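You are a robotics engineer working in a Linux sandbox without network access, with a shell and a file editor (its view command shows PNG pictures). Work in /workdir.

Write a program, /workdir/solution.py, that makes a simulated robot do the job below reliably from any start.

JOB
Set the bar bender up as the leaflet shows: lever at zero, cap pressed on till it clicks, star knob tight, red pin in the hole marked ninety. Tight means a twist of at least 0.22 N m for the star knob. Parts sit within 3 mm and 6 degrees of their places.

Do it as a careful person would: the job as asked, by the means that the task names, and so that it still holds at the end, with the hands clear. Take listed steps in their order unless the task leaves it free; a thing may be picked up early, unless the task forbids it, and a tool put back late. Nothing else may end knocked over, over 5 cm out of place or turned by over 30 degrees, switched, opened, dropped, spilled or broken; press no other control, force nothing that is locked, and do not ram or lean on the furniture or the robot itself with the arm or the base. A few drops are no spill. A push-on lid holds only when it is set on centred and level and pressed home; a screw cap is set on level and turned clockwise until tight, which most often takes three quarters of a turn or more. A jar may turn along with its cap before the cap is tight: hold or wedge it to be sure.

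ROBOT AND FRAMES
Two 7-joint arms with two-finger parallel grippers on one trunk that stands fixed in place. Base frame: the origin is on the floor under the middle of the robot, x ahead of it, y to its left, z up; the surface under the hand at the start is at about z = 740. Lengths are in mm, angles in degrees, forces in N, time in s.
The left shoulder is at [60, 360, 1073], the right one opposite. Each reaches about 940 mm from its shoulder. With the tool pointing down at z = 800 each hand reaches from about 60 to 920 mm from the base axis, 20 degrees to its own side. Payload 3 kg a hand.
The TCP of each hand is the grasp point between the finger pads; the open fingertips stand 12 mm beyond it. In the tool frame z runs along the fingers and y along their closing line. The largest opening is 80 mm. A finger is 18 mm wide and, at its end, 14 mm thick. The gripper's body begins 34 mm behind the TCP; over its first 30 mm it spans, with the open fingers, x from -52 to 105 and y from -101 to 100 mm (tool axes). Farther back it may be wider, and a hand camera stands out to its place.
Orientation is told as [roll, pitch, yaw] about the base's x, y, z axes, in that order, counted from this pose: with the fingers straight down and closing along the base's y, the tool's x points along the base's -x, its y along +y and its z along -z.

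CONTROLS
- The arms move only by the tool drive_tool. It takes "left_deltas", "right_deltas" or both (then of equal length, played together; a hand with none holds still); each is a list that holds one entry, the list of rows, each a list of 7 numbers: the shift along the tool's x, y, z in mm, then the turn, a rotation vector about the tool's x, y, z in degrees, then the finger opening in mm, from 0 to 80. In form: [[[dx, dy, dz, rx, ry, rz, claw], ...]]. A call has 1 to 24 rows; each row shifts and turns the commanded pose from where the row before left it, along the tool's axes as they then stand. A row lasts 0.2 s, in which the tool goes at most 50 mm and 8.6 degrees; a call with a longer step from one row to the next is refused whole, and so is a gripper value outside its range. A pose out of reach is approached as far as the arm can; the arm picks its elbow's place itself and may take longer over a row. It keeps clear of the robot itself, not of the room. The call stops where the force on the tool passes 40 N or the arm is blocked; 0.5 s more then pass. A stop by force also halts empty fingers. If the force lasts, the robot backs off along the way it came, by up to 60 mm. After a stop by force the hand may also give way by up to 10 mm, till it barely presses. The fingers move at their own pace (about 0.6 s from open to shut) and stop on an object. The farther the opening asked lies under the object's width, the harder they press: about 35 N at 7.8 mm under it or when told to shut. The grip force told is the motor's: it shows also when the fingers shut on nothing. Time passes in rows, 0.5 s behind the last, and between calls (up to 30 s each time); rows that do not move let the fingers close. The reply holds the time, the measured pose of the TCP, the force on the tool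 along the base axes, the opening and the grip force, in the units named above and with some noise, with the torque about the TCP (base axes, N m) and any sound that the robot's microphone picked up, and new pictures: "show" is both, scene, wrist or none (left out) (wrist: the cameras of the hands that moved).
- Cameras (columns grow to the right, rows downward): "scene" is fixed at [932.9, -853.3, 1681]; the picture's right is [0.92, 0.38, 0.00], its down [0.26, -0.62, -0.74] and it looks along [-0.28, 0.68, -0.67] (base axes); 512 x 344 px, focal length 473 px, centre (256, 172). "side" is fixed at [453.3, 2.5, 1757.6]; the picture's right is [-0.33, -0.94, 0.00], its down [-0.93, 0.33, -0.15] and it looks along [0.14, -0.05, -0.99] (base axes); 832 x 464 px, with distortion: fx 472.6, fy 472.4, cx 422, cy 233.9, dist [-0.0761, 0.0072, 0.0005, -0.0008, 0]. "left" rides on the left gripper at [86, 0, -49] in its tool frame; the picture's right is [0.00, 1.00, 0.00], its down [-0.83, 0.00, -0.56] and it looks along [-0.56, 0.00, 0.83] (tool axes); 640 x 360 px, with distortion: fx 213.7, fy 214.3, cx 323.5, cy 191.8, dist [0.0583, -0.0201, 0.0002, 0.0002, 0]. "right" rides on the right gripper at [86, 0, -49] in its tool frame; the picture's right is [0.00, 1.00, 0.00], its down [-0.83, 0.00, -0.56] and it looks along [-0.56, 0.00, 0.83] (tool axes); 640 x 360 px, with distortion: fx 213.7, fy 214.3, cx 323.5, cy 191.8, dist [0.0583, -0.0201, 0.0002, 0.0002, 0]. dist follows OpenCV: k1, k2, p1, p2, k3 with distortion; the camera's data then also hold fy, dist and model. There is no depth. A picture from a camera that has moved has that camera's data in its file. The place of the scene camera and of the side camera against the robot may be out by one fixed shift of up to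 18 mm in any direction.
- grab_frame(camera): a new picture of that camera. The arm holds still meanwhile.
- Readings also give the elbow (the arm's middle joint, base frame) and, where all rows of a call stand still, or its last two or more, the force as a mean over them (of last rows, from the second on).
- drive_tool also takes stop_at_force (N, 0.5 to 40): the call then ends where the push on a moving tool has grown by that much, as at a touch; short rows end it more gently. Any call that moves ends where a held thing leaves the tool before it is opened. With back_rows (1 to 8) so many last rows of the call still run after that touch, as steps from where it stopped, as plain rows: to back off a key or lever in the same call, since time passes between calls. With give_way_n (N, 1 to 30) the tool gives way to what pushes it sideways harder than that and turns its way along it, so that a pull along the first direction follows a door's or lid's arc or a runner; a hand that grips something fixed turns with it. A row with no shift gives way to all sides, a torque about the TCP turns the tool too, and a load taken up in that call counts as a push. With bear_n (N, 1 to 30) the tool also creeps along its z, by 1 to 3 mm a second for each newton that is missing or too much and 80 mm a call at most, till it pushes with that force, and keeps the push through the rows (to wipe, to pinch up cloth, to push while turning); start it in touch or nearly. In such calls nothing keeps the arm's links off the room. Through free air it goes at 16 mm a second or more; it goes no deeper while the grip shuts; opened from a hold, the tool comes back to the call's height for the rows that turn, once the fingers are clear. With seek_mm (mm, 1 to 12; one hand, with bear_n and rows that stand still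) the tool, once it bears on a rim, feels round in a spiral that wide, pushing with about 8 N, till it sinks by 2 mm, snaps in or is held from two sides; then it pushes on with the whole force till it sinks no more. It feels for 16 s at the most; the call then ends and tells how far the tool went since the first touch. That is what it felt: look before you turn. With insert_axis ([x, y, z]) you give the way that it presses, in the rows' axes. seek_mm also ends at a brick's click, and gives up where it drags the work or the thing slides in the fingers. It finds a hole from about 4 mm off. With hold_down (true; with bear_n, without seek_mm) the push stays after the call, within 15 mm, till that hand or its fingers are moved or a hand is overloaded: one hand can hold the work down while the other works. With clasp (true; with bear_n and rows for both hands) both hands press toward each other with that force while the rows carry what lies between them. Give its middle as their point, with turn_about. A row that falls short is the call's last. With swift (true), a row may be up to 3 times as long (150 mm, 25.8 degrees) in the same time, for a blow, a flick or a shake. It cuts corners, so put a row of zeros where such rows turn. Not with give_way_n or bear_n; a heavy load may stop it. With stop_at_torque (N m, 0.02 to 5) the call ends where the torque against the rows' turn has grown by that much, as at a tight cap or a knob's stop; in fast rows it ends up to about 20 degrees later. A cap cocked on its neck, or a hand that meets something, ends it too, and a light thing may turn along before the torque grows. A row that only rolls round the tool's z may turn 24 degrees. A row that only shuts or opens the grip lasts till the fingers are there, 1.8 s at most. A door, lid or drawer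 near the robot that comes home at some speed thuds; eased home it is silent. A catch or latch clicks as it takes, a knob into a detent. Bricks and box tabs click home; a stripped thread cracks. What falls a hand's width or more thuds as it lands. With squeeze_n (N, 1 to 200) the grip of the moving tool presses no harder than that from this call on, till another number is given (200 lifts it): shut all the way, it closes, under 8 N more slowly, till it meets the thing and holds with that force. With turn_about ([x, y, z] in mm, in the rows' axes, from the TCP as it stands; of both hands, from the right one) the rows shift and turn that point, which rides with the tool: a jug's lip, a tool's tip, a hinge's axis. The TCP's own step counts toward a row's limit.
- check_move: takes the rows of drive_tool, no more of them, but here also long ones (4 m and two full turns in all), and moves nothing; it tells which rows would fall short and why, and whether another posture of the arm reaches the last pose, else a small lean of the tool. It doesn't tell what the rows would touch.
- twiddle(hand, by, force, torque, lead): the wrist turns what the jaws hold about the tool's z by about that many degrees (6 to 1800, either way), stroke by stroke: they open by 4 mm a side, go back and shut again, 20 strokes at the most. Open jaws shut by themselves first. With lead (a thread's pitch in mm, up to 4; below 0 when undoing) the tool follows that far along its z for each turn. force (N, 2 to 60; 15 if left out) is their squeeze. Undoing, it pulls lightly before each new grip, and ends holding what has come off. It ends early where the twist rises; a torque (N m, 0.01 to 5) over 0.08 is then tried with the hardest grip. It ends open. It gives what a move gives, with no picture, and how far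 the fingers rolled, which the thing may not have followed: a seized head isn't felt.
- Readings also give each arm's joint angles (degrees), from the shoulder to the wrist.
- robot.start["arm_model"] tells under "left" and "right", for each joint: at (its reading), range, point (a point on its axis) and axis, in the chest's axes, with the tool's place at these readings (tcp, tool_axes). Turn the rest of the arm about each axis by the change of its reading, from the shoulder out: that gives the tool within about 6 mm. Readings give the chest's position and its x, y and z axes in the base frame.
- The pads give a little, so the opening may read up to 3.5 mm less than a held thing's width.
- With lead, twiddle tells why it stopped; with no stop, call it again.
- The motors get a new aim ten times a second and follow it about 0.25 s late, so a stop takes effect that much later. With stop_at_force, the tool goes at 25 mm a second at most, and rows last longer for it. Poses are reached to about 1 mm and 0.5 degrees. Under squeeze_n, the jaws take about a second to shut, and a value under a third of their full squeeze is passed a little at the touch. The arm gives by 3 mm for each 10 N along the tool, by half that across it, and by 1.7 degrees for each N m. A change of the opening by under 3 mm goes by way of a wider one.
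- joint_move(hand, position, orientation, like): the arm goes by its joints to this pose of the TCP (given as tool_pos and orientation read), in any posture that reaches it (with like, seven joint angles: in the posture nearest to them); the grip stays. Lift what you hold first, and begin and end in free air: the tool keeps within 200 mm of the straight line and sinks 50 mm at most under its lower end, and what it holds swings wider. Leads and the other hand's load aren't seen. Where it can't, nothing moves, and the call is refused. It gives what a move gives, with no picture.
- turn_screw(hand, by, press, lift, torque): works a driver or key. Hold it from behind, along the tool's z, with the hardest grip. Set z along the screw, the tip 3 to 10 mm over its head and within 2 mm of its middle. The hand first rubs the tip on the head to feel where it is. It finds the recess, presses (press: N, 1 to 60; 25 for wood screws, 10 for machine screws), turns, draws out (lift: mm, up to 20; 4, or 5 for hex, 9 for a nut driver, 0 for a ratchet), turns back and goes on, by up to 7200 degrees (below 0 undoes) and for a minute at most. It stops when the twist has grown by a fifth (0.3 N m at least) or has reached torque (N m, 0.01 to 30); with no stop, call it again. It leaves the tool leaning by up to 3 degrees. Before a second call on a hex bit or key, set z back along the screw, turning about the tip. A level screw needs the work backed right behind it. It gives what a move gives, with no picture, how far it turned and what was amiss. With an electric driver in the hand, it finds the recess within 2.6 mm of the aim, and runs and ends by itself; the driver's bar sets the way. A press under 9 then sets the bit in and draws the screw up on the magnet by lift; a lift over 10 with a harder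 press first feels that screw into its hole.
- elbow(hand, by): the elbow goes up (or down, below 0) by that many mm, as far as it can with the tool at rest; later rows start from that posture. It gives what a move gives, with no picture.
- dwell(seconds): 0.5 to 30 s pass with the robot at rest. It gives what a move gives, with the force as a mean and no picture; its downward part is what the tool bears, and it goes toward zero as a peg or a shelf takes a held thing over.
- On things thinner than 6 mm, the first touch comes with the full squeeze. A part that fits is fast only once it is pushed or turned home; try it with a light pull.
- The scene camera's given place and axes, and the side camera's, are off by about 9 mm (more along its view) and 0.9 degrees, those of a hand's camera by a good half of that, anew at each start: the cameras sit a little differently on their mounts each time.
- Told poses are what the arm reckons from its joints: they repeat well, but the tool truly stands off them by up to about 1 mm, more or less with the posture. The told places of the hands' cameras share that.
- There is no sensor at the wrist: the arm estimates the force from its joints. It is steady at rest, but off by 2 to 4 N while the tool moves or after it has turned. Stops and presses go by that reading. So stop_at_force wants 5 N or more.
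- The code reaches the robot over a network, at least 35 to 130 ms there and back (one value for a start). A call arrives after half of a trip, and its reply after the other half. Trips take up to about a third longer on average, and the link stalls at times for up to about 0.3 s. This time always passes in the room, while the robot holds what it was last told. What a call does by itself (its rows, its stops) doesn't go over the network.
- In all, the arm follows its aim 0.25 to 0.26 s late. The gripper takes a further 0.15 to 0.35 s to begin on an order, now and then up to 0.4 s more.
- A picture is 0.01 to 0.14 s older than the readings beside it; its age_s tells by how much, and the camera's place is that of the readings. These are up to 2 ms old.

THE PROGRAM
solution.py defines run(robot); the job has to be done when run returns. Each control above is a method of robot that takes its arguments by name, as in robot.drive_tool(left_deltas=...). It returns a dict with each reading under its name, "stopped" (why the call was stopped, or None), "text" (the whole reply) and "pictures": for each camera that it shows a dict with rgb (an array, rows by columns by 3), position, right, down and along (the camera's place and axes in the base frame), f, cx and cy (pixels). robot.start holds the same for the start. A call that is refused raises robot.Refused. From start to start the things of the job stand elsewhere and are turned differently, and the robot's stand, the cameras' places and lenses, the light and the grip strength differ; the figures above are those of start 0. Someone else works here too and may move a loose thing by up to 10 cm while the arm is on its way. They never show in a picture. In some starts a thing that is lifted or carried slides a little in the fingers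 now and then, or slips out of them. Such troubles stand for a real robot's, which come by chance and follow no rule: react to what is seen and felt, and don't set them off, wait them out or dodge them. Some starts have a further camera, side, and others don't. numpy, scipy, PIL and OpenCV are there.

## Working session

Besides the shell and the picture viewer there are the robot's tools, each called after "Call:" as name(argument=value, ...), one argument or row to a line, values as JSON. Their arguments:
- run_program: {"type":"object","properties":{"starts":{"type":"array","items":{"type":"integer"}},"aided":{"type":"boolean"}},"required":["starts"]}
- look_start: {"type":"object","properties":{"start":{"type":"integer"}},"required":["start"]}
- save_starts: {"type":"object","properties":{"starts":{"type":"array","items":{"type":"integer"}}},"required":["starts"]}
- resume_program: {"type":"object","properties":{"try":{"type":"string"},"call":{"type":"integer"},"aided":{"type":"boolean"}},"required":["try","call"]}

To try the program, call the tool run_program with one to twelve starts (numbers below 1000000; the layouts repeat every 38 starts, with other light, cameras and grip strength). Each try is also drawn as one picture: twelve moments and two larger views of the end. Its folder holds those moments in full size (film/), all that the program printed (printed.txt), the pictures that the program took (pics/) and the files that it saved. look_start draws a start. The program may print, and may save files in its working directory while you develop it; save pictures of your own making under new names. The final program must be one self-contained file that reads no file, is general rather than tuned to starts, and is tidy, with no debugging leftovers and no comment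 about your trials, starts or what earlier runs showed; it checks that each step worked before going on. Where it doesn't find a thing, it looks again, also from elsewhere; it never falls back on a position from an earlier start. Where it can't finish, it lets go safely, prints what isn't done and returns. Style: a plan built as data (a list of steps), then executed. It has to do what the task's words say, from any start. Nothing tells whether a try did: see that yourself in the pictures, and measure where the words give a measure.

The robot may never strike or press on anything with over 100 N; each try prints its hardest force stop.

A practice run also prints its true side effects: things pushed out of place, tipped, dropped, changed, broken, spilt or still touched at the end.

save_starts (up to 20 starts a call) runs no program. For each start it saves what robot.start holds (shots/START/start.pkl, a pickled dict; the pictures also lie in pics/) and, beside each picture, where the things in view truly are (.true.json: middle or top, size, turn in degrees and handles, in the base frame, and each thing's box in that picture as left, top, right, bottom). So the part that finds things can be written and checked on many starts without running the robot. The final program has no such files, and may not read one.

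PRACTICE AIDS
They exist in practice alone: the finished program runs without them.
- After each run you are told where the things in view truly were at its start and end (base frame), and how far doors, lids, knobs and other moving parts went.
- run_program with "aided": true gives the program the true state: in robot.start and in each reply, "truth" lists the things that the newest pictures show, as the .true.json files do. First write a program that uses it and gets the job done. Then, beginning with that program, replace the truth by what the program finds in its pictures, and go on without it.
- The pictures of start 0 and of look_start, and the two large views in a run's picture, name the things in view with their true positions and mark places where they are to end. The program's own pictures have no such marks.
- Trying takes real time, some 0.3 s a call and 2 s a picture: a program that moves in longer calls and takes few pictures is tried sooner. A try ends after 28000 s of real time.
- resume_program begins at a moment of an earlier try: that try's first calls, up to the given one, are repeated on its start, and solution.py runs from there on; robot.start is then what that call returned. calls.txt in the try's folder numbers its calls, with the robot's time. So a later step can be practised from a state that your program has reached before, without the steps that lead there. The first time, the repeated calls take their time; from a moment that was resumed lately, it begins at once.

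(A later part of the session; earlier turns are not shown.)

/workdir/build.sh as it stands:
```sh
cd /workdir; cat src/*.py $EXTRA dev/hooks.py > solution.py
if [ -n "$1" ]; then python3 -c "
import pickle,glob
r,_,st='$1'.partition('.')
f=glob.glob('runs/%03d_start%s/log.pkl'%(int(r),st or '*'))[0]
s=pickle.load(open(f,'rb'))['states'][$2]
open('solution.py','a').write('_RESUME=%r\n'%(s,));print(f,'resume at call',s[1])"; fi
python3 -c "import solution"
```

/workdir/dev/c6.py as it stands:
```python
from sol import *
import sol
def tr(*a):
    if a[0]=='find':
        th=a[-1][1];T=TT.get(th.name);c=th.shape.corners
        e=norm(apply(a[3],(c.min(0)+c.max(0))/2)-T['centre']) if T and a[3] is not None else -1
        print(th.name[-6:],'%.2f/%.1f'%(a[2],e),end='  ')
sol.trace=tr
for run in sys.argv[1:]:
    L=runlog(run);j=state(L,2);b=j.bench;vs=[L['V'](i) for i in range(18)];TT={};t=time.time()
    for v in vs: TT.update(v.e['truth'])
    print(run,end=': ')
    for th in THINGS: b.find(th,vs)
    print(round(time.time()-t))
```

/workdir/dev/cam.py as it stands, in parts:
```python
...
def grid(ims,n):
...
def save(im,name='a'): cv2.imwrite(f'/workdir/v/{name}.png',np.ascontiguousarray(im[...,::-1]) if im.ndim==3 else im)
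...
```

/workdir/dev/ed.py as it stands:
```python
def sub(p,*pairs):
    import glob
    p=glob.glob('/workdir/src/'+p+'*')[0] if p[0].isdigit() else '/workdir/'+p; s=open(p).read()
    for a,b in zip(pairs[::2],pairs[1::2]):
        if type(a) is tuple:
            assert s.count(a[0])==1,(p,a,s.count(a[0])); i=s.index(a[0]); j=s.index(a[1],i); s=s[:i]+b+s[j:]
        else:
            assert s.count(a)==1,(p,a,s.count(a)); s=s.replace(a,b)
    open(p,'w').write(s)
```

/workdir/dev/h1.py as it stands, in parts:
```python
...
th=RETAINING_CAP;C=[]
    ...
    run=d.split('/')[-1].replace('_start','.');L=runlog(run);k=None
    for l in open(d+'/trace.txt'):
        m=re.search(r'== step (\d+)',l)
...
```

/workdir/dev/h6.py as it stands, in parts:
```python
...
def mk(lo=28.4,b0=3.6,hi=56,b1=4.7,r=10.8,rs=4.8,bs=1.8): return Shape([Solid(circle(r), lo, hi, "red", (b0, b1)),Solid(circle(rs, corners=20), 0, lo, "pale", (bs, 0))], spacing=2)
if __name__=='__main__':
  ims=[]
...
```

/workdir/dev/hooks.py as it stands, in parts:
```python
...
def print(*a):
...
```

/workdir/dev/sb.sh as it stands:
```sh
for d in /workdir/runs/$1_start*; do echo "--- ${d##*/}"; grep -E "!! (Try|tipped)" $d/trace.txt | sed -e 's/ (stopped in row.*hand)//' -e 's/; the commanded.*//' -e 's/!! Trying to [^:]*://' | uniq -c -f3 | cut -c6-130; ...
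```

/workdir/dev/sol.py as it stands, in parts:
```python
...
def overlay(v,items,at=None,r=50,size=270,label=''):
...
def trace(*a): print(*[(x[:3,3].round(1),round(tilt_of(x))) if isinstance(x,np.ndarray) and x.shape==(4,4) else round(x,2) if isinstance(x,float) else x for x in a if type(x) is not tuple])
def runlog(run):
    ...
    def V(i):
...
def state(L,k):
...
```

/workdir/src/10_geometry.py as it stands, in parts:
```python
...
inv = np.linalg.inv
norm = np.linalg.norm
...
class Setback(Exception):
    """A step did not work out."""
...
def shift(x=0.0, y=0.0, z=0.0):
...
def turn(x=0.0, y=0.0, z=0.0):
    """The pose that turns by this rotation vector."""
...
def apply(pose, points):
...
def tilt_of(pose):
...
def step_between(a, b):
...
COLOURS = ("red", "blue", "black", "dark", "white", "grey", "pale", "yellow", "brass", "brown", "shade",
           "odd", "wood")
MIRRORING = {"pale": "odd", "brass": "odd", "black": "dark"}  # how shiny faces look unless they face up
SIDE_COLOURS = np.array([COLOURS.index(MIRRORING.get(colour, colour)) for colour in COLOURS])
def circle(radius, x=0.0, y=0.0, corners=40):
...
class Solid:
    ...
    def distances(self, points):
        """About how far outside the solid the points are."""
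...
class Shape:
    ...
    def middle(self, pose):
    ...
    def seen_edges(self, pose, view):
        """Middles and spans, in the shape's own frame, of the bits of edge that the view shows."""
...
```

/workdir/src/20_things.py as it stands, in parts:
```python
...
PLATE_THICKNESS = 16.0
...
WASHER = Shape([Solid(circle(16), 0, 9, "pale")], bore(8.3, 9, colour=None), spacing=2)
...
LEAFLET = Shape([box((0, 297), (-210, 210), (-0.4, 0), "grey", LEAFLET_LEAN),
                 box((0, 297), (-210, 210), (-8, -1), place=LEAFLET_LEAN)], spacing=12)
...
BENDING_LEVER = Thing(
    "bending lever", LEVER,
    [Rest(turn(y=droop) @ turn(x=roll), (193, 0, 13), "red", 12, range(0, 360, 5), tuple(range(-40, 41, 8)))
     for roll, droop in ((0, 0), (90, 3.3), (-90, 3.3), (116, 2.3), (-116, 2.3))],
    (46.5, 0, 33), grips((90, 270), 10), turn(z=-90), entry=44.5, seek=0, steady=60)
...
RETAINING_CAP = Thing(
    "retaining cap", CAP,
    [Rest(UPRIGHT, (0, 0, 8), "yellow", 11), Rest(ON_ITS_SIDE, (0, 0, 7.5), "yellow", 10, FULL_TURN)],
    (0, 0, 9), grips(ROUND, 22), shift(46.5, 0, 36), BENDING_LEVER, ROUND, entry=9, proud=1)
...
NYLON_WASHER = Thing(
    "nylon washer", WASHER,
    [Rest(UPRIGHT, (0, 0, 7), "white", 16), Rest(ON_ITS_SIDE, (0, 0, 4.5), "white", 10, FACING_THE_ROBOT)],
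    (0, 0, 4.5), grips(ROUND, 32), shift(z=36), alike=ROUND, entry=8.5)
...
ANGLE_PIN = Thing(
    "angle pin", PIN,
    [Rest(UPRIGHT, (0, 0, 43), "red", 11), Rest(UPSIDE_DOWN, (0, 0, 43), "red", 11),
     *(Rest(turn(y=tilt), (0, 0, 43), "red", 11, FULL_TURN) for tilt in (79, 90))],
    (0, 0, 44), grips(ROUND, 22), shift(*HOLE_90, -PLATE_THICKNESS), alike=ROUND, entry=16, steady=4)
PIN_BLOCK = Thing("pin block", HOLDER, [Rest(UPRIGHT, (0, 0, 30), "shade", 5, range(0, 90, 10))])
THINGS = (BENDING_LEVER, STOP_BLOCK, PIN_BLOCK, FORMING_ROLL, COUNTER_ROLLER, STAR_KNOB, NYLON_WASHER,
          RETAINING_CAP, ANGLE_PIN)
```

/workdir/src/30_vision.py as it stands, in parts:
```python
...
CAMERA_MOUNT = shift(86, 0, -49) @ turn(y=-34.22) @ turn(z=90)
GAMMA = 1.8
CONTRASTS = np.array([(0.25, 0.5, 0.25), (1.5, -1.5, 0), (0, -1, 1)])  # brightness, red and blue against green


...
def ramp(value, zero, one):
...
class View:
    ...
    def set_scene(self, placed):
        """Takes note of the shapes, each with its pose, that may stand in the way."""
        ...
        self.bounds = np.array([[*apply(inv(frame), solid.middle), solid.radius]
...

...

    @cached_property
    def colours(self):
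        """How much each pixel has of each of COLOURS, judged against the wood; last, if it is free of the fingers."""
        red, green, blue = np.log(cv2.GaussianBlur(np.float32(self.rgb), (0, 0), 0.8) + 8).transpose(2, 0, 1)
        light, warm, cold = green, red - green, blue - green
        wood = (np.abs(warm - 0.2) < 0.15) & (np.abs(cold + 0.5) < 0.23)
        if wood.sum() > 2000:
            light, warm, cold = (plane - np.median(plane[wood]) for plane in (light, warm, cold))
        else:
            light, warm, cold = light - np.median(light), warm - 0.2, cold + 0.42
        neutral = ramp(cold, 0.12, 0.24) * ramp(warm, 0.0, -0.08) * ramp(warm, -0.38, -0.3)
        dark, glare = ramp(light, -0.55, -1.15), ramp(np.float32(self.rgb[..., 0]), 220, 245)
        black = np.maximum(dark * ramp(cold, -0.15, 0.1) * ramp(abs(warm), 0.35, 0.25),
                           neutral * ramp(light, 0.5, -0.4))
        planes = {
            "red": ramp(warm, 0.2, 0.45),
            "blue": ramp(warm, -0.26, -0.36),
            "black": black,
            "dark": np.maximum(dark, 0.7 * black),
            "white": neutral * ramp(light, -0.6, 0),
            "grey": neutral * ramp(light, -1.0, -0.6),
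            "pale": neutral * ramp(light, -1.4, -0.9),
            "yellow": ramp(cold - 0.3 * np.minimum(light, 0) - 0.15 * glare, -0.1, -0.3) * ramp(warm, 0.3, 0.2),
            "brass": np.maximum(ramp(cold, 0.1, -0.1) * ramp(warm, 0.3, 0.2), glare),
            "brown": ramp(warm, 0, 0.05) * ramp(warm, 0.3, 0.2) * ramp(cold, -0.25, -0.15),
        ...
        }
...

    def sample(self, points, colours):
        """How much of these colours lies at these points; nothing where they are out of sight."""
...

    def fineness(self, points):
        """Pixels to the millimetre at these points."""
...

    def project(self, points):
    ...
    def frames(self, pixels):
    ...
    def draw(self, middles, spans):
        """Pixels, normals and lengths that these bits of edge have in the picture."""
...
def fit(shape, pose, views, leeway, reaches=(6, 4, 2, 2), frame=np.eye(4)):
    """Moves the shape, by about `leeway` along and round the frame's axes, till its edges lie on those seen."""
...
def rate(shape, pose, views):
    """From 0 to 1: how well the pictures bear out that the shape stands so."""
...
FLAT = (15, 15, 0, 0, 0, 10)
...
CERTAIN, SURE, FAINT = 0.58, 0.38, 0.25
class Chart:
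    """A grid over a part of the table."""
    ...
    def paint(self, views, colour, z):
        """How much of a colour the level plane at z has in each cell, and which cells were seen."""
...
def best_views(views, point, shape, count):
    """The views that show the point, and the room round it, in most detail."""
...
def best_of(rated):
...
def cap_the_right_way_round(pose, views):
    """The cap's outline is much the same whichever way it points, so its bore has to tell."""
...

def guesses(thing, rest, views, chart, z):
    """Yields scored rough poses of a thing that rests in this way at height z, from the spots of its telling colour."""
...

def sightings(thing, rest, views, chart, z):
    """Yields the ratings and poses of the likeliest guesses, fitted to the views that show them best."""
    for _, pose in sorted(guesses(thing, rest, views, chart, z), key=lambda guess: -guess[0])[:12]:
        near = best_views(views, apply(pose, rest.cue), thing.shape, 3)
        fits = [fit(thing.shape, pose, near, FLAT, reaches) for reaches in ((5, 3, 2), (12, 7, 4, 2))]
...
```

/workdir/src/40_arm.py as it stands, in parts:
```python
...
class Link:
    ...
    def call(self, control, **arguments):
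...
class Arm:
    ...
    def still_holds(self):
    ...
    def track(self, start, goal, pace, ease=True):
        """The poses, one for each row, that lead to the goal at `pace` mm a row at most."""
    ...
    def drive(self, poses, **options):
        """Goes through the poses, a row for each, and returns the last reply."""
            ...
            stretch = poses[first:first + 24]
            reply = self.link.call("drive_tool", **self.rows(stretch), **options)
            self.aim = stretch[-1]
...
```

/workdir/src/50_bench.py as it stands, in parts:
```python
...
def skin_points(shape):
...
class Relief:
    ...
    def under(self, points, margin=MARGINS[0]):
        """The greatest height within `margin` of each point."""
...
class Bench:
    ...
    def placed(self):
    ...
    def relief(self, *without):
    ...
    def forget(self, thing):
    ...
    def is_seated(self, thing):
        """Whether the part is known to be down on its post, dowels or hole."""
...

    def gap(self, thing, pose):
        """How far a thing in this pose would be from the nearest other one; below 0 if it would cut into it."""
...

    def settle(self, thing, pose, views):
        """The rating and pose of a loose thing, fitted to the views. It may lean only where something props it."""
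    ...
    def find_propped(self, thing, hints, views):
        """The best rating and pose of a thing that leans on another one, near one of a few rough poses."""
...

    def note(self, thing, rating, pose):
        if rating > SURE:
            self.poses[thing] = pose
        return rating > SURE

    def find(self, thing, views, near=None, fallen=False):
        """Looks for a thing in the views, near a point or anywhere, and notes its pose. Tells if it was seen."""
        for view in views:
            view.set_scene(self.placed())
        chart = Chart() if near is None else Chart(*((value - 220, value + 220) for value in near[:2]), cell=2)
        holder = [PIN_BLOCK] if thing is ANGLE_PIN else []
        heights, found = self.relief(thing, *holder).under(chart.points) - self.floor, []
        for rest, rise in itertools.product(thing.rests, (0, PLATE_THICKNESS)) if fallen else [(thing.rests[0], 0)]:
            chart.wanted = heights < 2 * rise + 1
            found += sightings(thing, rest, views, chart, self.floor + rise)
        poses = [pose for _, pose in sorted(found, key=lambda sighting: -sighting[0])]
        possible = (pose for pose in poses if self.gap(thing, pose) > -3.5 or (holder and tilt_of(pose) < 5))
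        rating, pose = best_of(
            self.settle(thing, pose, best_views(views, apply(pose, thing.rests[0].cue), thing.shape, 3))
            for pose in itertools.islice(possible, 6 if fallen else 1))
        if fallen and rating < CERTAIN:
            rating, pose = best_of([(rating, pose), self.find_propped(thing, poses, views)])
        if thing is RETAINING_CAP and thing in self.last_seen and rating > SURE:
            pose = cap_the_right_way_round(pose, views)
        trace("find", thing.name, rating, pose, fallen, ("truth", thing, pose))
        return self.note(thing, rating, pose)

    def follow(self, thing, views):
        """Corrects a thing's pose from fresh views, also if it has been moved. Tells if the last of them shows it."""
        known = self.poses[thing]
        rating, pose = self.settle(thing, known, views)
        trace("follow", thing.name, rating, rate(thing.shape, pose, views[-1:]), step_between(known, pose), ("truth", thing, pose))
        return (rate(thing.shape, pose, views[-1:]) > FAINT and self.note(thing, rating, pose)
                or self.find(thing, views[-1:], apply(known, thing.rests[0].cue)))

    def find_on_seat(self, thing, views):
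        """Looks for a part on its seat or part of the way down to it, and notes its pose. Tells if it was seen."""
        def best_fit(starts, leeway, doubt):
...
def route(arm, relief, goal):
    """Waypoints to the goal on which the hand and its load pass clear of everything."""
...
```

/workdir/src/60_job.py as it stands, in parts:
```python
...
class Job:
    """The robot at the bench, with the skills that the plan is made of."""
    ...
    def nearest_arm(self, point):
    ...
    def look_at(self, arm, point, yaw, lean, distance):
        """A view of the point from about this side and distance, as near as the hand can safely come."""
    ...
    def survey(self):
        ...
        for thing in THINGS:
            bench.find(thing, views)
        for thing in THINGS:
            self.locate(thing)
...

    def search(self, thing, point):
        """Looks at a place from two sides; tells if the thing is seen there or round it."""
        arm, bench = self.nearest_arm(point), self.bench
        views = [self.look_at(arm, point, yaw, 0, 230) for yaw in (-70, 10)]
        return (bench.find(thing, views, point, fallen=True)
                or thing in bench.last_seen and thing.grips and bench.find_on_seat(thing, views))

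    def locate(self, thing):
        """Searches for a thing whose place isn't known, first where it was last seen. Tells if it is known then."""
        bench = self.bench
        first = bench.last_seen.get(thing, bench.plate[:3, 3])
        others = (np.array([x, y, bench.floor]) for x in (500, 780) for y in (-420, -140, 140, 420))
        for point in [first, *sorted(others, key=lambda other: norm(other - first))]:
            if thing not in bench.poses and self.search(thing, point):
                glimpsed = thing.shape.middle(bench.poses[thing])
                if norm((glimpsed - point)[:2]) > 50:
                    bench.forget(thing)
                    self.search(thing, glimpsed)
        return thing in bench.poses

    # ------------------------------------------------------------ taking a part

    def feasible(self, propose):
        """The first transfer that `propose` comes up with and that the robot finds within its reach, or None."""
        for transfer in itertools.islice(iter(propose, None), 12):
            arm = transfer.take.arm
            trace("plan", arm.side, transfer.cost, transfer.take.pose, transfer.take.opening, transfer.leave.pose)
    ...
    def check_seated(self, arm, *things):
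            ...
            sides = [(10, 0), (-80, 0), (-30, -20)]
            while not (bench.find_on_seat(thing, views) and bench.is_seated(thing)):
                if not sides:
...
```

View /workdir/v/a.png

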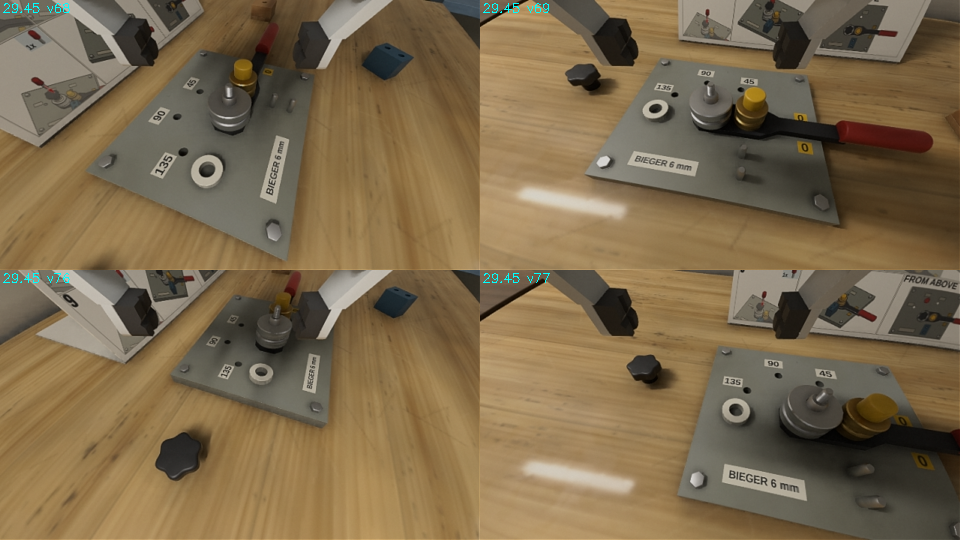

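```bash
cd /workdir/dev; cat > h11.py <<'E'
from sol import *
L=runlog('29.45');th=NYLON_WASHER
b=state(L,10).bench;b.forget(th);vs=[L['V'](68),L['V'](69)]
for v in vs: v.set_scene(b.placed())
near=[750,100,750]
chart=Chart(*((v-220,v+220) for v in near[:2]),cell=2)
chart.wanted=b.relief(th).under(chart.points)-b.floor<33
rest=th.rests[0]
for s,p in sorted(guesses(th,rest,vs,chart,b.floor+16),key=lambda g:-g[0])[:14]: print('g',round(s,3),p[:3,3])
P=fit(WASHER,shift(751,104,b.floor+16),vs,FLAT);print(rate(WASHER,P,vs),P[:3,3])
ims=[]
for v in vs: ims.append(cv2.resize(np.dstack([v.colours[COLOURS.index('white')]]*3)[::-1,::-1],(480,270)))
a,_=chart.paint(vs,'white',b.floor+23);ims.append(cv2.resize(np.dstack([np.uint8(a*255)]*3)[::-1,::-1],(480,270)))
save(grid(ims,3))
E
python3 h11.py
```

```text
g 0.328 [ 947.2  -113.6   754.99]
g 0.303 [938.   -28.   754.99]
g 0.281 [677.6  -51.6  754.99]
g 0.273 [717.6  -49.6  754.99]
g 0.271 [947.2  124.8  754.99]
g 0.248 [845.6  -69.6  754.99]
g 0.242 [789.2  -60.   754.99]
g 0.222 [672.8   32.4  754.99]
g 0.221 [803.6  -82.8  754.99]
g 0.221 [942.    28.   754.99]
g 0.216 [674.8  128.8  754.99]
g 0.208 [630.8  167.2  754.99]
g 0.205 [840.8  -11.2  754.99]
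g 0.197 [843.6  130.8  754.99]
0.8395536253064261 [750.37 104.27 754.99]
```

View /workdir/v/a.png

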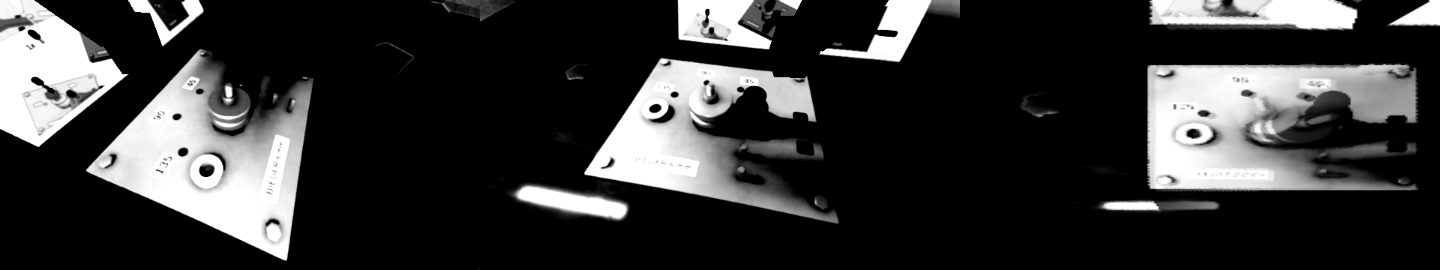

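```bash
cd /workdir/dev; cp -r ../src /tmp/src_029; python3 - <<'E'
from ed import sub
sub('30',('    def sample(self','    def fineness'),'''    @cached_property
    def edges(self):
        """How clear an edge runs through or beside each pixel, for each of EDGE_WAYS that its normal may point."""
        contrasts = cv2.GaussianBlur(np.log(self.rgb + 20.0) @ CONTRASTS.T, (0, 0), 1)
        down, across = np.gradient(np.float32(contrasts), axis=(0, 1))
        slopes = np.array([norm(x * across + y * down, axis=2) for x, y in circle(1, corners=2 * EDGE_WAYS)[:EDGE_WAYS]])
        clarity = np.uint8(255 * ramp(slopes - 2 * np.roll(slopes, EDGE_WAYS // 2, 0), 0.005, 0.04))
        return np.array([cv2.dilate(plane, np.ones((3, 3), np.uint8)) for plane in clarity])

    def read(self, planes, which, points):
        pixels = self.project(points)
        column, row = np.moveaxis(np.clip(pixels.round(), 0, self.size - 1).astype(int), -1, 0)
        return np.float32(planes[which, row, column]) / 255 * self.frames(pixels)

    def sample(self, points, colours):
        """How much of these colours lies at these points; nothing where they are out of sight."""
        return self.read(self.colours, colours, points)

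    def sample_edges(self, points, normals):
        """How clear the edges are at these points, counting only those with about these normals in the picture."""
        ways = np.arctan2(normals[:, 1], normals[:, 0]) / np.pi * EDGE_WAYS
        return self.read(self.edges, ways.round().astype(int) % EDGE_WAYS, points)

''','GAMMA = 1.8\n','GAMMA = 1.8\nEDGE_WAYS = 8\n',
'def guesses(thing','def guesses_by_colour(thing',
('def sightings','        near = best_views(views, apply(pose, rest.cue)'),'''def guesses_by_outline(thing, rest, views, plate):
    """Yields scored rough poses of a thing that rests in this way on the plate, against which only its edges show."""
    resting = thing.resting(rest.attitude)
    resting = shift(*-apply(resting, rest.cue)[:2]) @ resting
    moves = np.array(list(itertools.product(range(-14, 15, 2), range(-14, 15, 2), [0])))
    for x, y in itertools.product(range(-80, 101, 30), range(-122, 103, 28)):
        options = []
        for yaw in rest.yaws:
            pose, scores, count = plate @ shift(x, y) @ turn(z=yaw) @ resting, np.zeros(len(moves)), 30
            for view in views:
                points, spans = thing.shape.seen_edges(pose, view)
                _, normals, _ = view.draw(apply(pose, points), spans @ pose[:3, :3].T)
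                scores += view.sample_edges(apply(pose, points) + moves[:, None], normals).sum(1)
                count += len(points)
            options.append((scores.max() / count, shift(*moves[scores.argmax()]) @ pose))
        yield best_of(options)


def sightings(thing, rest, views, guesses):
    """Yields the ratings and poses of the likeliest guesses, fitted to the views that show them best."""
    for _, pose in sorted(guesses, key=lambda guess: -guess[0])[:12]:
''')
sub('10','MIRRORING = {','DULL = ("white", "pale", "black", "shade")  # colours that may not stand out against the plate\nMIRRORING = {')
sub('50',('    def gap(self','    def settle('),'''    def gap(self, thing, pose, ignoring=None):
        """How far a thing in this pose would be from the nearest other one; below 0 if it would cut into it."""
        points = apply(pose, skin_points(thing.shape))
        return min(solid.distances(apply(inv(place), points)).min()
                   for shape, place in self.placed() if shape not in (thing.shape, ignoring) for solid in shape.solids)

    def could_rest(self, thing, pose):
        """Whether a thing in this pose would neither cut into something nor hang in the air."""
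        height = thing.shape.heights(pose)[0] - self.floor
        return height > -2.5 and self.gap(thing, pose) > -3.5 and min(height, self.gap(thing, pose, LEAFLET)) < 3

    def is_propped(self, thing, pose):
        """Whether a thing in this pose would lean on another one."""
        return self.gap(thing, pose) < 3 and self.could_rest(thing, pose)

''',('    def note(self','    def follow('),'''    def note(self, thing, rating, pose):
        """Takes note of a sighting if it is good enough; tells if it is."""
        if rating > SURE:
            self.poses[thing] = pose
        return rating > SURE

    def candidates(self, thing, views, chart, fallen):
        """Yields rated poses of a thing on the chart: upright, or if it may have fallen, any way up and on the plate."""
        holder = [PIN_BLOCK] if thing is ANGLE_PIN else []
        heights = self.relief(thing, *holder).under(chart.points) - self.floor
        for rest, rise in itertools.product(thing.rests, (0, PLATE_THICKNESS)) if fallen else [(thing.rests[0], 0)]:
            chart.wanted = heights < 2 * rise + 1
            yield from sightings(thing, rest, views, guesses_by_colour(thing, rest, views, chart, self.floor + rise))
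            if rise and rest.colour in DULL:
                yield from sightings(thing, rest, views, guesses_by_outline(thing, rest, views, self.plate))

    def find(self, thing, views, near=None, fallen=False):
        """The best rating and pose of a loose thing in the views, near a point or anywhere."""
        for view in views:
            view.set_scene(self.placed())
        chart = Chart() if near is None else Chart(*((value - 220, value + 220) for value in near[:2]), cell=2)
        poses = [pose for _, pose in sorted(self.candidates(thing, views, chart, fallen), key=lambda seen: -seen[0])]
        possible = (pose for pose in poses if self.could_rest(thing, pose) or (thing is ANGLE_PIN and tilt_of(pose) < 5))
        rating, pose = best_of(
            self.settle(thing, pose, best_views(views, apply(pose, thing.rests[0].cue), thing.shape, 3))
            for pose in itertools.islice(possible, 6 if fallen else 1))
        if fallen and rating < CERTAIN:
            rating, pose = best_of([(rating, pose), self.find_propped(thing, poses, views)])
        if thing is RETAINING_CAP and thing in self.last_seen and rating > SURE:
            pose = cap_the_right_way_round(pose, views)
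        trace("find", thing.name, rating, pose, fallen, ("truth", thing, pose))
        return rating, pose

''','''or self.find(thing, views[-1:], apply(known, thing.rests[0].cue)))''','''or self.note(thing, *self.find(thing, views[-1:], apply(known, thing.rests[0].cue))))''',
'''"""Looks for a part on its seat or part of the way down to it, and notes its pose. Tells if it was seen."""''','''"""The best rating and pose of a part on its seat or part of the way down to it."""''',
'''("truth", thing, pose))
        return self.note(thing, rating, pose)
''','''("truth", thing, pose))
        return rating, pose
''')
sub('60','            bench.find(thing, views)\n','            bench.note(thing, *bench.find(thing, views))\n',
('    def search(self','    # ------------------------------------------------------------ taking'),'''    def search(self, thing, point):
        """Looks at a place from two sides; returns the best rating and pose of the thing there or round it."""
        arm, bench = self.nearest_arm(point), self.bench
        views = [self.look_at(arm, point, yaw, 0, 230) for yaw in (-70, 10)]
        found = [bench.find(thing, views, point, fallen=True)]
        if thing in bench.last_seen and thing.grips:
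            found.append(bench.find_on_seat(thing, views))
        return best_of(found)

    def locate(self, thing):
        """Searches for a thing whose place isn't known, first where it was last seen. Tells if it is known then."""
        bench, found = self.bench, []
        if thing in bench.poses:
            return True
        first = bench.last_seen.get(thing, bench.plate[:3, 3])
        others = (np.array([x, y, bench.floor]) for x in (500, 780) for y in (-420, -140, 140, 420))
        for point in [first, *sorted(others, key=lambda other: norm(other - first))]:
            rating, pose = self.search(thing, point)
            if rating > SURE and norm((thing.shape.middle(pose) - point)[:2]) > 50:
                rating, pose = self.search(thing, thing.shape.middle(pose))
            found.append((rating, pose))
            if rating > CERTAIN:
                break
        return bench.note(thing, *best_of(found))

''','''while not (bench.find_on_seat(thing, views) and bench.is_seated(thing)):''','''while not (bench.note(thing, *bench.find_on_seat(thing, views)) and bench.is_seated(thing)):''')
E
grep -n "find(" c6.py h1.py; cat > f3.py <<'E'
from sol import *
import sol,re
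def step_at(L,i):
    k=None
    for l in open(L['dir']+'/trace.txt'):
        m=re.match(r'\d+s c\d+ v(\d+) == step (\d+)',l)
        if m and int(m[1])<i: k=int(m[2])
    return k
if __name__=='__main__':
  ims=[];sol.trace=lambda *a:0
  for a in sys.argv[1:]:
    run,name,*vs=a.split(',');L=runlog(run);th=[t for t in THINGS if t.name.endswith(name)][0]
    for i in map(int,vs):
        b=state(L,step_at(L,i)).bench;b.forget(th);V=[L['V'](i-1),L['V'](i)];c=V[1].tool@V[1].mount;pt=c[:3,3]+c[:3,2]*(745-c[2,3])/c[2,2];t=time.time()
        r,P=b.find(th,V,pt,True);T=V[1].e['truth'].get(th.name) or V[0].e['truth'].get(th.name);cc=th.shape.corners
        print(run,name,i,'%.2f'%r,P is not None and apply(P,(cc.min(0)+cc.max(0))/2).round(1),P is not None and round(tilt_of(P)),'truth',T and (T['centre'],T['tilt']),'%.0fs'%(time.time()-t),flush=True)
        if T: ims+=[overlay(v,[(th.shape,P)] if P is not None else [],T['centre'],150 if name=='lever' else 45,220,f'{run} {i} {r:.2f}') for v in V]
  save(grid(ims,6))
E
python3 f3.py 29.45,washer,69,71,75,77,79,81,85
```

```text
c6.py:13:    for th in THINGS: b.find(th,vs)
h1.py:13:            if b.find(th,vs,np.array([float(m[3]),float(m[4]),750]),True): C.append((run,i,b.poses[th]));print(run,i,b.poses[th][:3,2],L["views"][i]["truth"].get("retaining cap",{}).get("tilt"))
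29.45 washer 69 0.84 [750.4 104.3 759.5] 0 truth ([751.0, 104.0, 760.0], 0) 9s
29.45 washer 71 0.80 [750.2 104.  759.5] 0 truth ([751.0, 104.0, 760.0], 0) 11s
29.45 washer 75 0.87 [750.5 103.5 759.5] 0 truth ([751.0, 104.0, 760.0], 0) 7s
29.45 washer 77 0.84 [750.6 103.7 759.5] 0 truth ([751.0, 104.0, 760.0], 0) 9s
29.45 washer 79 0.84 [751.7 106.9 758. ] 0 truth ([751.0, 104.0, 760.0], 0) 11s
29.45 washer 81 0.40 [683.9 -26.2 771. ] 90 truth ([751.0, 104.0, 760.0], 0) 16s
29.45 washer 85 0.53 [699.4 -21.7 771. ] 90 truth ([751.0, 104.0, 760.0], 0) 15s
```

```bash
cd /workdir/dev; sed -i 's/b.find(th,vs)$/b.note(th,*b.find(th,vs))/' c6.py; sed -i 's/if b.find(th,vs,np.array(\[float(m\[3\]),float(m\[4\]),750\]),True):/if b.note(th,*b.find(th,vs,np.array([float(m[3]),float(m[4]),750]),True)):/' h1.py
cat > x3.py <<'E'

_insert=Job.insert;_dropped=set()
def _drop(self,arm,goal):
    thing=arm.hold.thing;rng=np.random.default_rng(int(abs(self.bench.plate[0,3]*1e4))+len(thing.name)+THINGS.index(thing))
    if thing in _dropped or '_RESUME' in globals(): return _insert(self,arm,goal)
    _dropped.add(thing)
    if thing is BENDING_LEVER and rng.random()<.4: return _insert(self,arm,goal)
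    poses=[arm.aim]
    for g in route(arm,self.bench.relief(),shift(z=thing.entry+24)@goal@inv(arm.hold.pose)):
        if norm(step_between(poses[-1],g))>.1: poses+=arm.track(poses[-1],g,28)
    left=rng.uniform(5,130);n=max(2,min(i for i,p in enumerate(poses) if norm((p-poses[-1])[:2,3])<left))
    poses=poses[1:n+3]
    if len(poses)>20: arm.drive(poses[:-20]);poses=poses[-20:]
    if not arm.still_holds(): raise Setback('real slip')
    rows=arm.rows(poses)
    for r in rows[arm.side+'_deltas'][0][-3:]: r[6]=min(80,arm.hold.width+25)
    arm.claw=r[6];self.link.call('drive_tool',**rows);arm.aim=arm.pose
    self.bench.last_seen[thing],arm.hold=np.r_[thing.shape.middle(arm.pose@arm.hold.pose)[:2],self.bench.floor],None
    raise Setback('DROPPED '+thing.name)
Job.insert=_drop
E
cd ..; EXTRA=dev/x3.py sh build.sh
```

```text
(no output)
```

Call:
run_program(
  starts=[76,78,80,83,85,88],
  aided=true,
)

```text
start 76: the program ran to its end; ended at 2225 s after 839 calls; force stops 0; side effects: none; picture: runs/030_start76/film.png
truly, at the start (base frame, mm): bending lever middle [625.0, -267.0, 762.0], turned 11.0 degrees; counter roller middle [702.0, 167.0, 753.0], turned -43.0 degrees; forming roll middle [851.0, 225.0, 753.0], turned -112.0 degrees; nylon washer middle [555.0, 23.0, 744.0], turned -157.0 degrees; stop block middle [534.0, -75.0, 758.0], turned 88.0 degrees; angle pin middle [824.0, -286.0, 768.0], turned -168.0 degrees; retaining cap middle [613.0, 143.0, 747.0], turned 89.0 degrees; star knob middle [815.0, 139.0, 754.0], turned -99.0 degrees; pin block middle [755.0, -370.0, 755.0], turned -90.0 degrees; leaflet middle [973.0, -41.0, 873.0], turned -91.0 degrees
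truly, at the end (base frame, mm): bending lever middle [707.0, -126.0, 779.0], turned -89.0 degrees; counter roller middle [706.0, -66.0, 779.0], turned -82.0 degrees; forming roll middle [705.0, -20.0, 779.0], turned -141.0 degrees; nylon washer middle [705.0, -19.0, 796.0], turned -143.0 degrees; stop block middle [647.0, -63.0, 774.0], turned 90.0 degrees; angle pin middle [516.0, 8.0, 751.0], turned 89.0 degrees; retaining cap middle [706.0, -66.0, 800.0], turned -127.0 degrees; star knob middle [705.0, -20.0, 815.0], turned -27.0 degrees
Not done: put the red pin in the hole marked 90.
real 3349 cpu 951 MB 236 setbacks 17

start 78: the program ran to its end; ended at 1399 s after 504 calls; force stops 0; side effects: none; picture: runs/030_start78/film.png
truly, at the start (base frame, mm): bending lever middle [603.0, -276.0, 762.0], turned -25.0 degrees; counter roller middle [733.0, 127.0, 753.0], turned -22.0 degrees; forming roll middle [657.0, 133.0, 753.0], turned 32.0 degrees; nylon washer middle [755.0, 285.0, 744.0], turned 18.0 degrees; stop block middle [674.0, -398.0, 758.0], turned 77.0 degrees; angle pin middle [844.0, -328.0, 768.0], turned 75.0 degrees; retaining cap middle [613.0, 291.0, 747.0], turned 161.0 degrees; star knob middle [791.0, 58.0, 755.0], turned -101.0 degrees; pin block middle [755.0, -420.0, 755.0], turned -90.0 degrees
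truly, at the end (base frame, mm): bending lever middle [706.0, -176.0, 778.0], turned -90.0 degrees; counter roller middle [705.0, -117.0, 779.0], turned -61.0 degrees; forming roll middle [705.0, -70.0, 779.0], turned 22.0 degrees; nylon washer middle [705.0, -70.0, 796.0], turned 18.0 degrees; stop block middle [647.0, -113.0, 774.0], turned 90.0 degrees; angle pin middle [772.0, -49.0, 768.0], turned -99.0 degrees; retaining cap middle [705.0, -117.0, 800.0], turned -114.0 degrees; star knob middle [705.0, -70.0, 815.0], turned -7.0 degrees
The bar bender is set up.
real 2110 cpu 504 MB 243 setbacks 9

start 80: the program ran to its end; ended at 622 s after 216 calls; force stops 0; side effects: none; picture: runs/030_start80/film.png
truly, at the start (base frame, mm): bending lever middle [822.0, -234.0, 762.0], turned -3.0 degrees; counter roller middle [528.0, 260.0, 753.0], turned 91.0 degrees; forming roll middle [464.0, 94.0, 753.0], turned 24.0 degrees; nylon washer middle [604.0, 202.0, 744.0], turned -144.0 degrees; stop block middle [734.0, -160.0, 758.0], turned -53.0 degrees; angle pin middle [865.0, -311.0, 768.0], turned -165.0 degrees; retaining cap middle [667.0, 299.0, 747.0], turned 15.0 degrees; star knob middle [817.0, 216.0, 754.0], turned -162.0 degrees; pin block middle [755.0, -320.0, 755.0], turned -90.0 degrees; leaflet middle [998.0, 96.0, 873.0], turned -84.0 degrees
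truly, at the end (base frame, mm): bending lever middle [704.0, -76.0, 778.0], turned -90.0 degrees; counter roller middle [705.0, -17.0, 779.0], turned 70.0 degrees; forming roll middle [464.0, 94.0, 753.0], turned 24.0 degrees; nylon washer middle [604.0, 202.0, 744.0], turned -144.0 degrees; stop block middle [500.0, -30.0, 758.0], turned -60.0 degrees; angle pin middle [865.0, -311.0, 768.0], turned -165.0 degrees; retaining cap middle [725.0, 7.0, 773.0], turned 21.0 degrees; star knob middle [817.0, 216.0, 754.0], turned -162.0 degrees
Not done: put the cap on the stud.
real 919 cpu 242 MB 236 setbacks 11

start 83: the program ran to its end; ended at 1492 s after 568 calls; force stops 0; side effects: none; picture: runs/030_start83/film.png
truly, at the start (base frame, mm): bending lever middle [761.0, -186.0, 762.0], turned -3.0 degrees; counter roller middle [813.0, 346.0, 753.0], turned 166.0 degrees; forming roll middle [814.0, 426.0, 753.0], turned -124.0 degrees; nylon washer middle [734.0, 313.0, 744.0], turned 164.0 degrees; stop block middle [552.0, -179.0, 758.0], turned -134.0 degrees; angle pin middle [660.0, -243.0, 768.0], turned -173.0 degrees; retaining cap middle [740.0, 374.0, 747.0], turned -54.0 degrees; star knob middle [796.0, 235.0, 754.0], turned -102.0 degrees
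truly, at the end (base frame, mm): bending lever middle [755.0, -76.0, 778.0], turned -90.0 degrees; counter roller middle [755.0, -17.0, 779.0], turned 46.0 degrees; forming roll middle [755.0, 30.0, 779.0], turned -124.0 degrees; nylon washer middle [755.0, 30.0, 796.0], turned -151.0 degrees; stop block middle [697.0, -13.0, 774.0], turned 90.0 degrees; angle pin middle [822.0, 51.0, 768.0], turned -122.0 degrees; retaining cap middle [755.0, -17.0, 800.0], turned -66.0 degrees; star knob middle [755.0, 30.0, 815.0], turned -122.0 degrees
The bar bender is set up.
real 2088 cpu 433 MB 236 setbacks 12

start 85: the program ran to its end; ended at 724 s after 224 calls; force stops 0; side effects: none; picture: runs/030_start85/film.png
truly, at the start (base frame, mm): bending lever middle [606.0, -213.0, 762.0], turned -4.0 degrees; counter roller middle [542.0, 252.0, 753.0], turned 68.0 degrees; forming roll middle [657.0, 304.0, 753.0], turned -98.0 degrees; nylon washer middle [555.0, 382.0, 744.0], turned -93.0 degrees; stop block middle [532.0, -372.0, 758.0], turned 15.0 degrees; angle pin middle [687.0, -305.0, 768.0], turned -5.0 degrees; retaining cap middle [710.0, 194.0, 747.0], turned 15.0 degrees; star knob middle [804.0, 289.0, 754.0], turned 79.0 degrees; pin block middle [755.0, -320.0, 755.0], turned -90.0 degrees
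truly, at the end (base frame, mm): bending lever middle [704.0, -76.0, 778.0], turned -90.0 degrees; counter roller middle [704.0, -17.0, 779.0], turned 49.0 degrees; forming roll middle [657.0, 304.0, 753.0], turned -98.0 degrees; nylon washer middle [555.0, 382.0, 744.0], turned -93.0 degrees; stop block middle [532.0, -372.0, 758.0], turned 15.0 degrees; angle pin middle [687.0, -305.0, 768.0], turned -5.0 degrees; retaining cap middle [722.0, 20.0, 777.0], turned -144.0 degrees; star knob middle [804.0, 289.0, 754.0], turned 79.0 degrees
Not done: put the cap on the stud.
real 1286 cpu 421 MB 235 setbacks 13

start 88: the program ran to its end; ended at 1347 s after 478 calls; force stops 0; side effects: none; picture: runs/030_start88/film.png
truly, at the start (base frame, mm): bending lever middle [577.0, -94.0, 762.0], turned 1.0 degrees; counter roller middle [711.0, 542.0, 753.0], turned 63.0 degrees; forming roll middle [564.0, 311.0, 753.0], turned -57.0 degrees; nylon washer middle [705.0, 321.0, 744.0], turned 39.0 degrees; stop block middle [705.0, -151.0, 758.0], turned -99.0 degrees; angle pin middle [643.0, -274.0, 768.0], turned -167.0 degrees; retaining cap middle [520.0, 528.0, 747.0], turned -62.0 degrees; star knob middle [647.0, 429.0, 754.0], turned 137.0 degrees; pin block middle [705.0, -220.0, 755.0], turned -90.0 degrees
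truly, at the end (base frame, mm): bending lever middle [655.0, 24.0, 778.0], turned -90.0 degrees; counter roller middle [655.0, 84.0, 779.0], turned -3.0 degrees; forming roll middle [655.0, 131.0, 779.0], turned -8.0 degrees; nylon washer middle [655.0, 130.0, 796.0], turned -76.0 degrees; stop block middle [597.0, 87.0, 774.0], turned -90.0 degrees; angle pin middle [722.0, 151.0, 768.0], turned -62.0 degrees; retaining cap middle [655.0, 83.0, 800.0], turned -62.0 degrees; star knob middle [655.0, 130.0, 815.0], turned 121.0 degrees
The bar bender is set up.
real 1990 cpu 451 MB 237 setbacks 8
```

```bash
cd /workdir; sh dev/sb.sh 030 | grep -v DROPPED | cut -c1-130; for s in 80 85; do awk '/DROPPED retaining/{f=1} f' runs/030_start$s/trace.txt | grep -vE "on seat bending|lever stands" | cut -c1-150 | head -8; done
```

```text
--- 030_start76
 9 1537s c495 v128  the lever does not stay at zero.
--- 030_start78
 1 1301s c459 v115  the angle pin is not in the fingers as it was.
--- 030_start80
 9 379s c158 v46  the fingers can't get at the retaining cap.
--- 030_start83
 1 1054s c384 v100  stopped in row 21 (right hand): the held thing left the tool
 1 1188s c449 v118  the fingers did not close on the angle pin.
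 1 1224s c465 v123  the angle pin or a thing beside it lies differently now.
 1 1258s c481 v127  the fingers did not close on the angle pin.
--- 030_start85
 1 265s c71 v26  the bending lever is not in the fingers as it was.
 9 505s c166 v52  the fingers can't get at the retaining cap.
--- 030_start88
 1 605s c228 v66  the nylon washer or a thing beside it lies differently now.
328s c136 v40 !! Trying to put the cap on the stud: DROPPED retaining cap.
338s c140 v42 cap 0 0.75 0.00
338s c140 v42 cap 90 0.76 0.00
338s c140 v42 find retaining cap 0.67 <724.4 7.3 766.7 yaw -15.9 tilt 2> True E[-0.5 0.5 1.1 tilt 1/180]
338s c140 v42 on seat retaining cap 0.03 -0.10 [-0.04 -0.02 -0.20 0 0 0] E[-19.9 -23.0 25.6 tilt 0/180]
350s c143 v44 plan right 1.93 <706.7 -154.5 771.4 yaw 90.7 lean 0 v> 42 <704.6 -154.5 771.4 yaw 89.9 lean -0 v>
379s c158 v46 !! Trying to put the cap on the stud: the fingers can't get at the retaining cap.
398s c162 v48 cap 0 0.72 0.09
485s c159 v48 !! Trying to put the cap on the stud: DROPPED retaining cap.
494s c163 v50 cap 0 0.72 0.02
494s c163 v50 cap 90 0.46 0.08
494s c163 v50 find retaining cap 0.64 <726.1 13.8 777.8 yaw 37.3 tilt 92> True E[-0.3 -0.3 0.6 tilt 91/90]
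494s c163 v50 on seat retaining cap 0.04 -0.10 [0.03 0.03 1.09 0 0 0] E[-17.2 -36.8 23.6 tilt 0/90]
505s c166 v52 !! Trying to put the cap on the stud: the fingers can't get at the retaining cap.
520s c170 v54 cap 0 0.76 0.00
520s c170 v54 cap 90 0.44 0.02
```

```bash
cd /workdir; awk '/DROPPED angle/{f=1} f' runs/030_start76/trace.txt | grep -vE "lever stands|follow" | cut -c1-170 | head -12; grep -E "on seat bending" runs/030_start76/trace.txt | cut -c1-140 | sed -n '1,2p;8,30p' | awk 'NR%3==1'
```

```text
1398s c427 v113 !! Trying to put the red pin in the hole marked 90: DROPPED angle pin.
1409s c431 v115 find angle pin 0.64 <802.1 -65.0 768.5 yaw -84.0 tilt 91> True E[0.2 -0.2 1.0 tilt 91/91]
1409s c431 v115 on seat angle pin 0.06 -0.03 [0.01 -0.01 0 0 0 0] E[-25.7 38.7 0.6 tilt 0/91]
1415s c434 v117 on seat bending lever 0.79 0.60 [-0.01 0 0 0 0 0.64] E[0.7 0.4 0.1 yaw -0.3]
1415s c434 v117 plan right 45.22 <797.7 -37.3 772.8 yaw -171.9 lean -10 v> 74 <500.0 0.0 755.8 yaw 90.0 lean 0 v>
1440s c446 v119 grip 55.10 37.5 [-0.12 -16.22 5.51]
1446s c448 v120 hold 0.27 [0.27 -0.22 -0.49 0.08 0 -0.01] 55.10 E[-16.1 -0.7 0.8 tilt 91/91] plate [0.09 0.17 -0.21]
1465s c456 v122 find angle pin 0.74 <488.1 8.2 750.5 yaw 0.2 tilt 90> True E[0.1 0.4 -0.5 tilt 89/91]
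1465s c456 v122 on seat angle pin 0.10 -0.03 [-0.01 0.01 0 0 0 0] E[256.2 -6.3 16.6 tilt 0/91]
1473s c459 v124 on seat bending lever 0.75 0.60 [0.14 -0.02 0 0 0 0.71] E[1.0 0.4 0.1 yaw -0.2]
1473s c459 v124 plan right 1.97 <708.0 -204.1 771.6 yaw 90.8 lean 0 v> 42 <705.6 -204.1 771.6 yaw 90.1 lean 0 v>
1496s c472 v126 on seat bending lever 0.76 0.59 [0.16 -0.03 0 0 0 0.71] E[1.0 0.4 0.1 yaw -0.2]
181s c54 v21 on seat bending lever 0.07 -0.11 [0.02 -0.07 0 0 0 161.44] E[50.2 271.8 3.1 yaw -62.5 tilt 0/6]
1326s c389 v107 on seat bending lever 0.80 0.62 [0.03 0.06 0 0 0 0.69] E[0.8 0.5 0.1 yaw -0.2]
1496s c472 v126 on seat bending lever 0.76 0.59 [0.16 -0.03 0 0 0 0.71] E[1.0 0.4 0.1 yaw -0.2]
1568s c511 v132 on seat bending lever 0.78 0.59 [-0.01 -0.01 0 0 0 0.80] E[1.0 0.4 0.1 yaw -0.1]
1621s c539 v137 on seat bending lever 0.72 0.53 [-0.02 -0.10 0 0 0 0.96] E[0.3 0.3 -0.9 yaw 0.0]
1694s c578 v143 on seat bending lever 0.28 0.14 [-0.03 -0.04 0 0 0 104.80] E[101.3 134.2 -0.9 yaw -76.1]
1729s c595 v147 on seat bending lever 0.70 0.51 [0.05 -0.06 0 0 0 0.96] E[0.3 0.4 -0.9 yaw 0.0]
1802s c634 v153 on seat bending lever 0.79 0.60 [0.02 -0.08 0 0 0 0.81] E[1.0 0.3 0.1 yaw -0.1]
1874s c673 v159 on seat bending lever 0.79 0.60 [-0.01 -0.07 0 0 0 0.93] E[0.2 0.4 0.1 yaw 0.0]
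```

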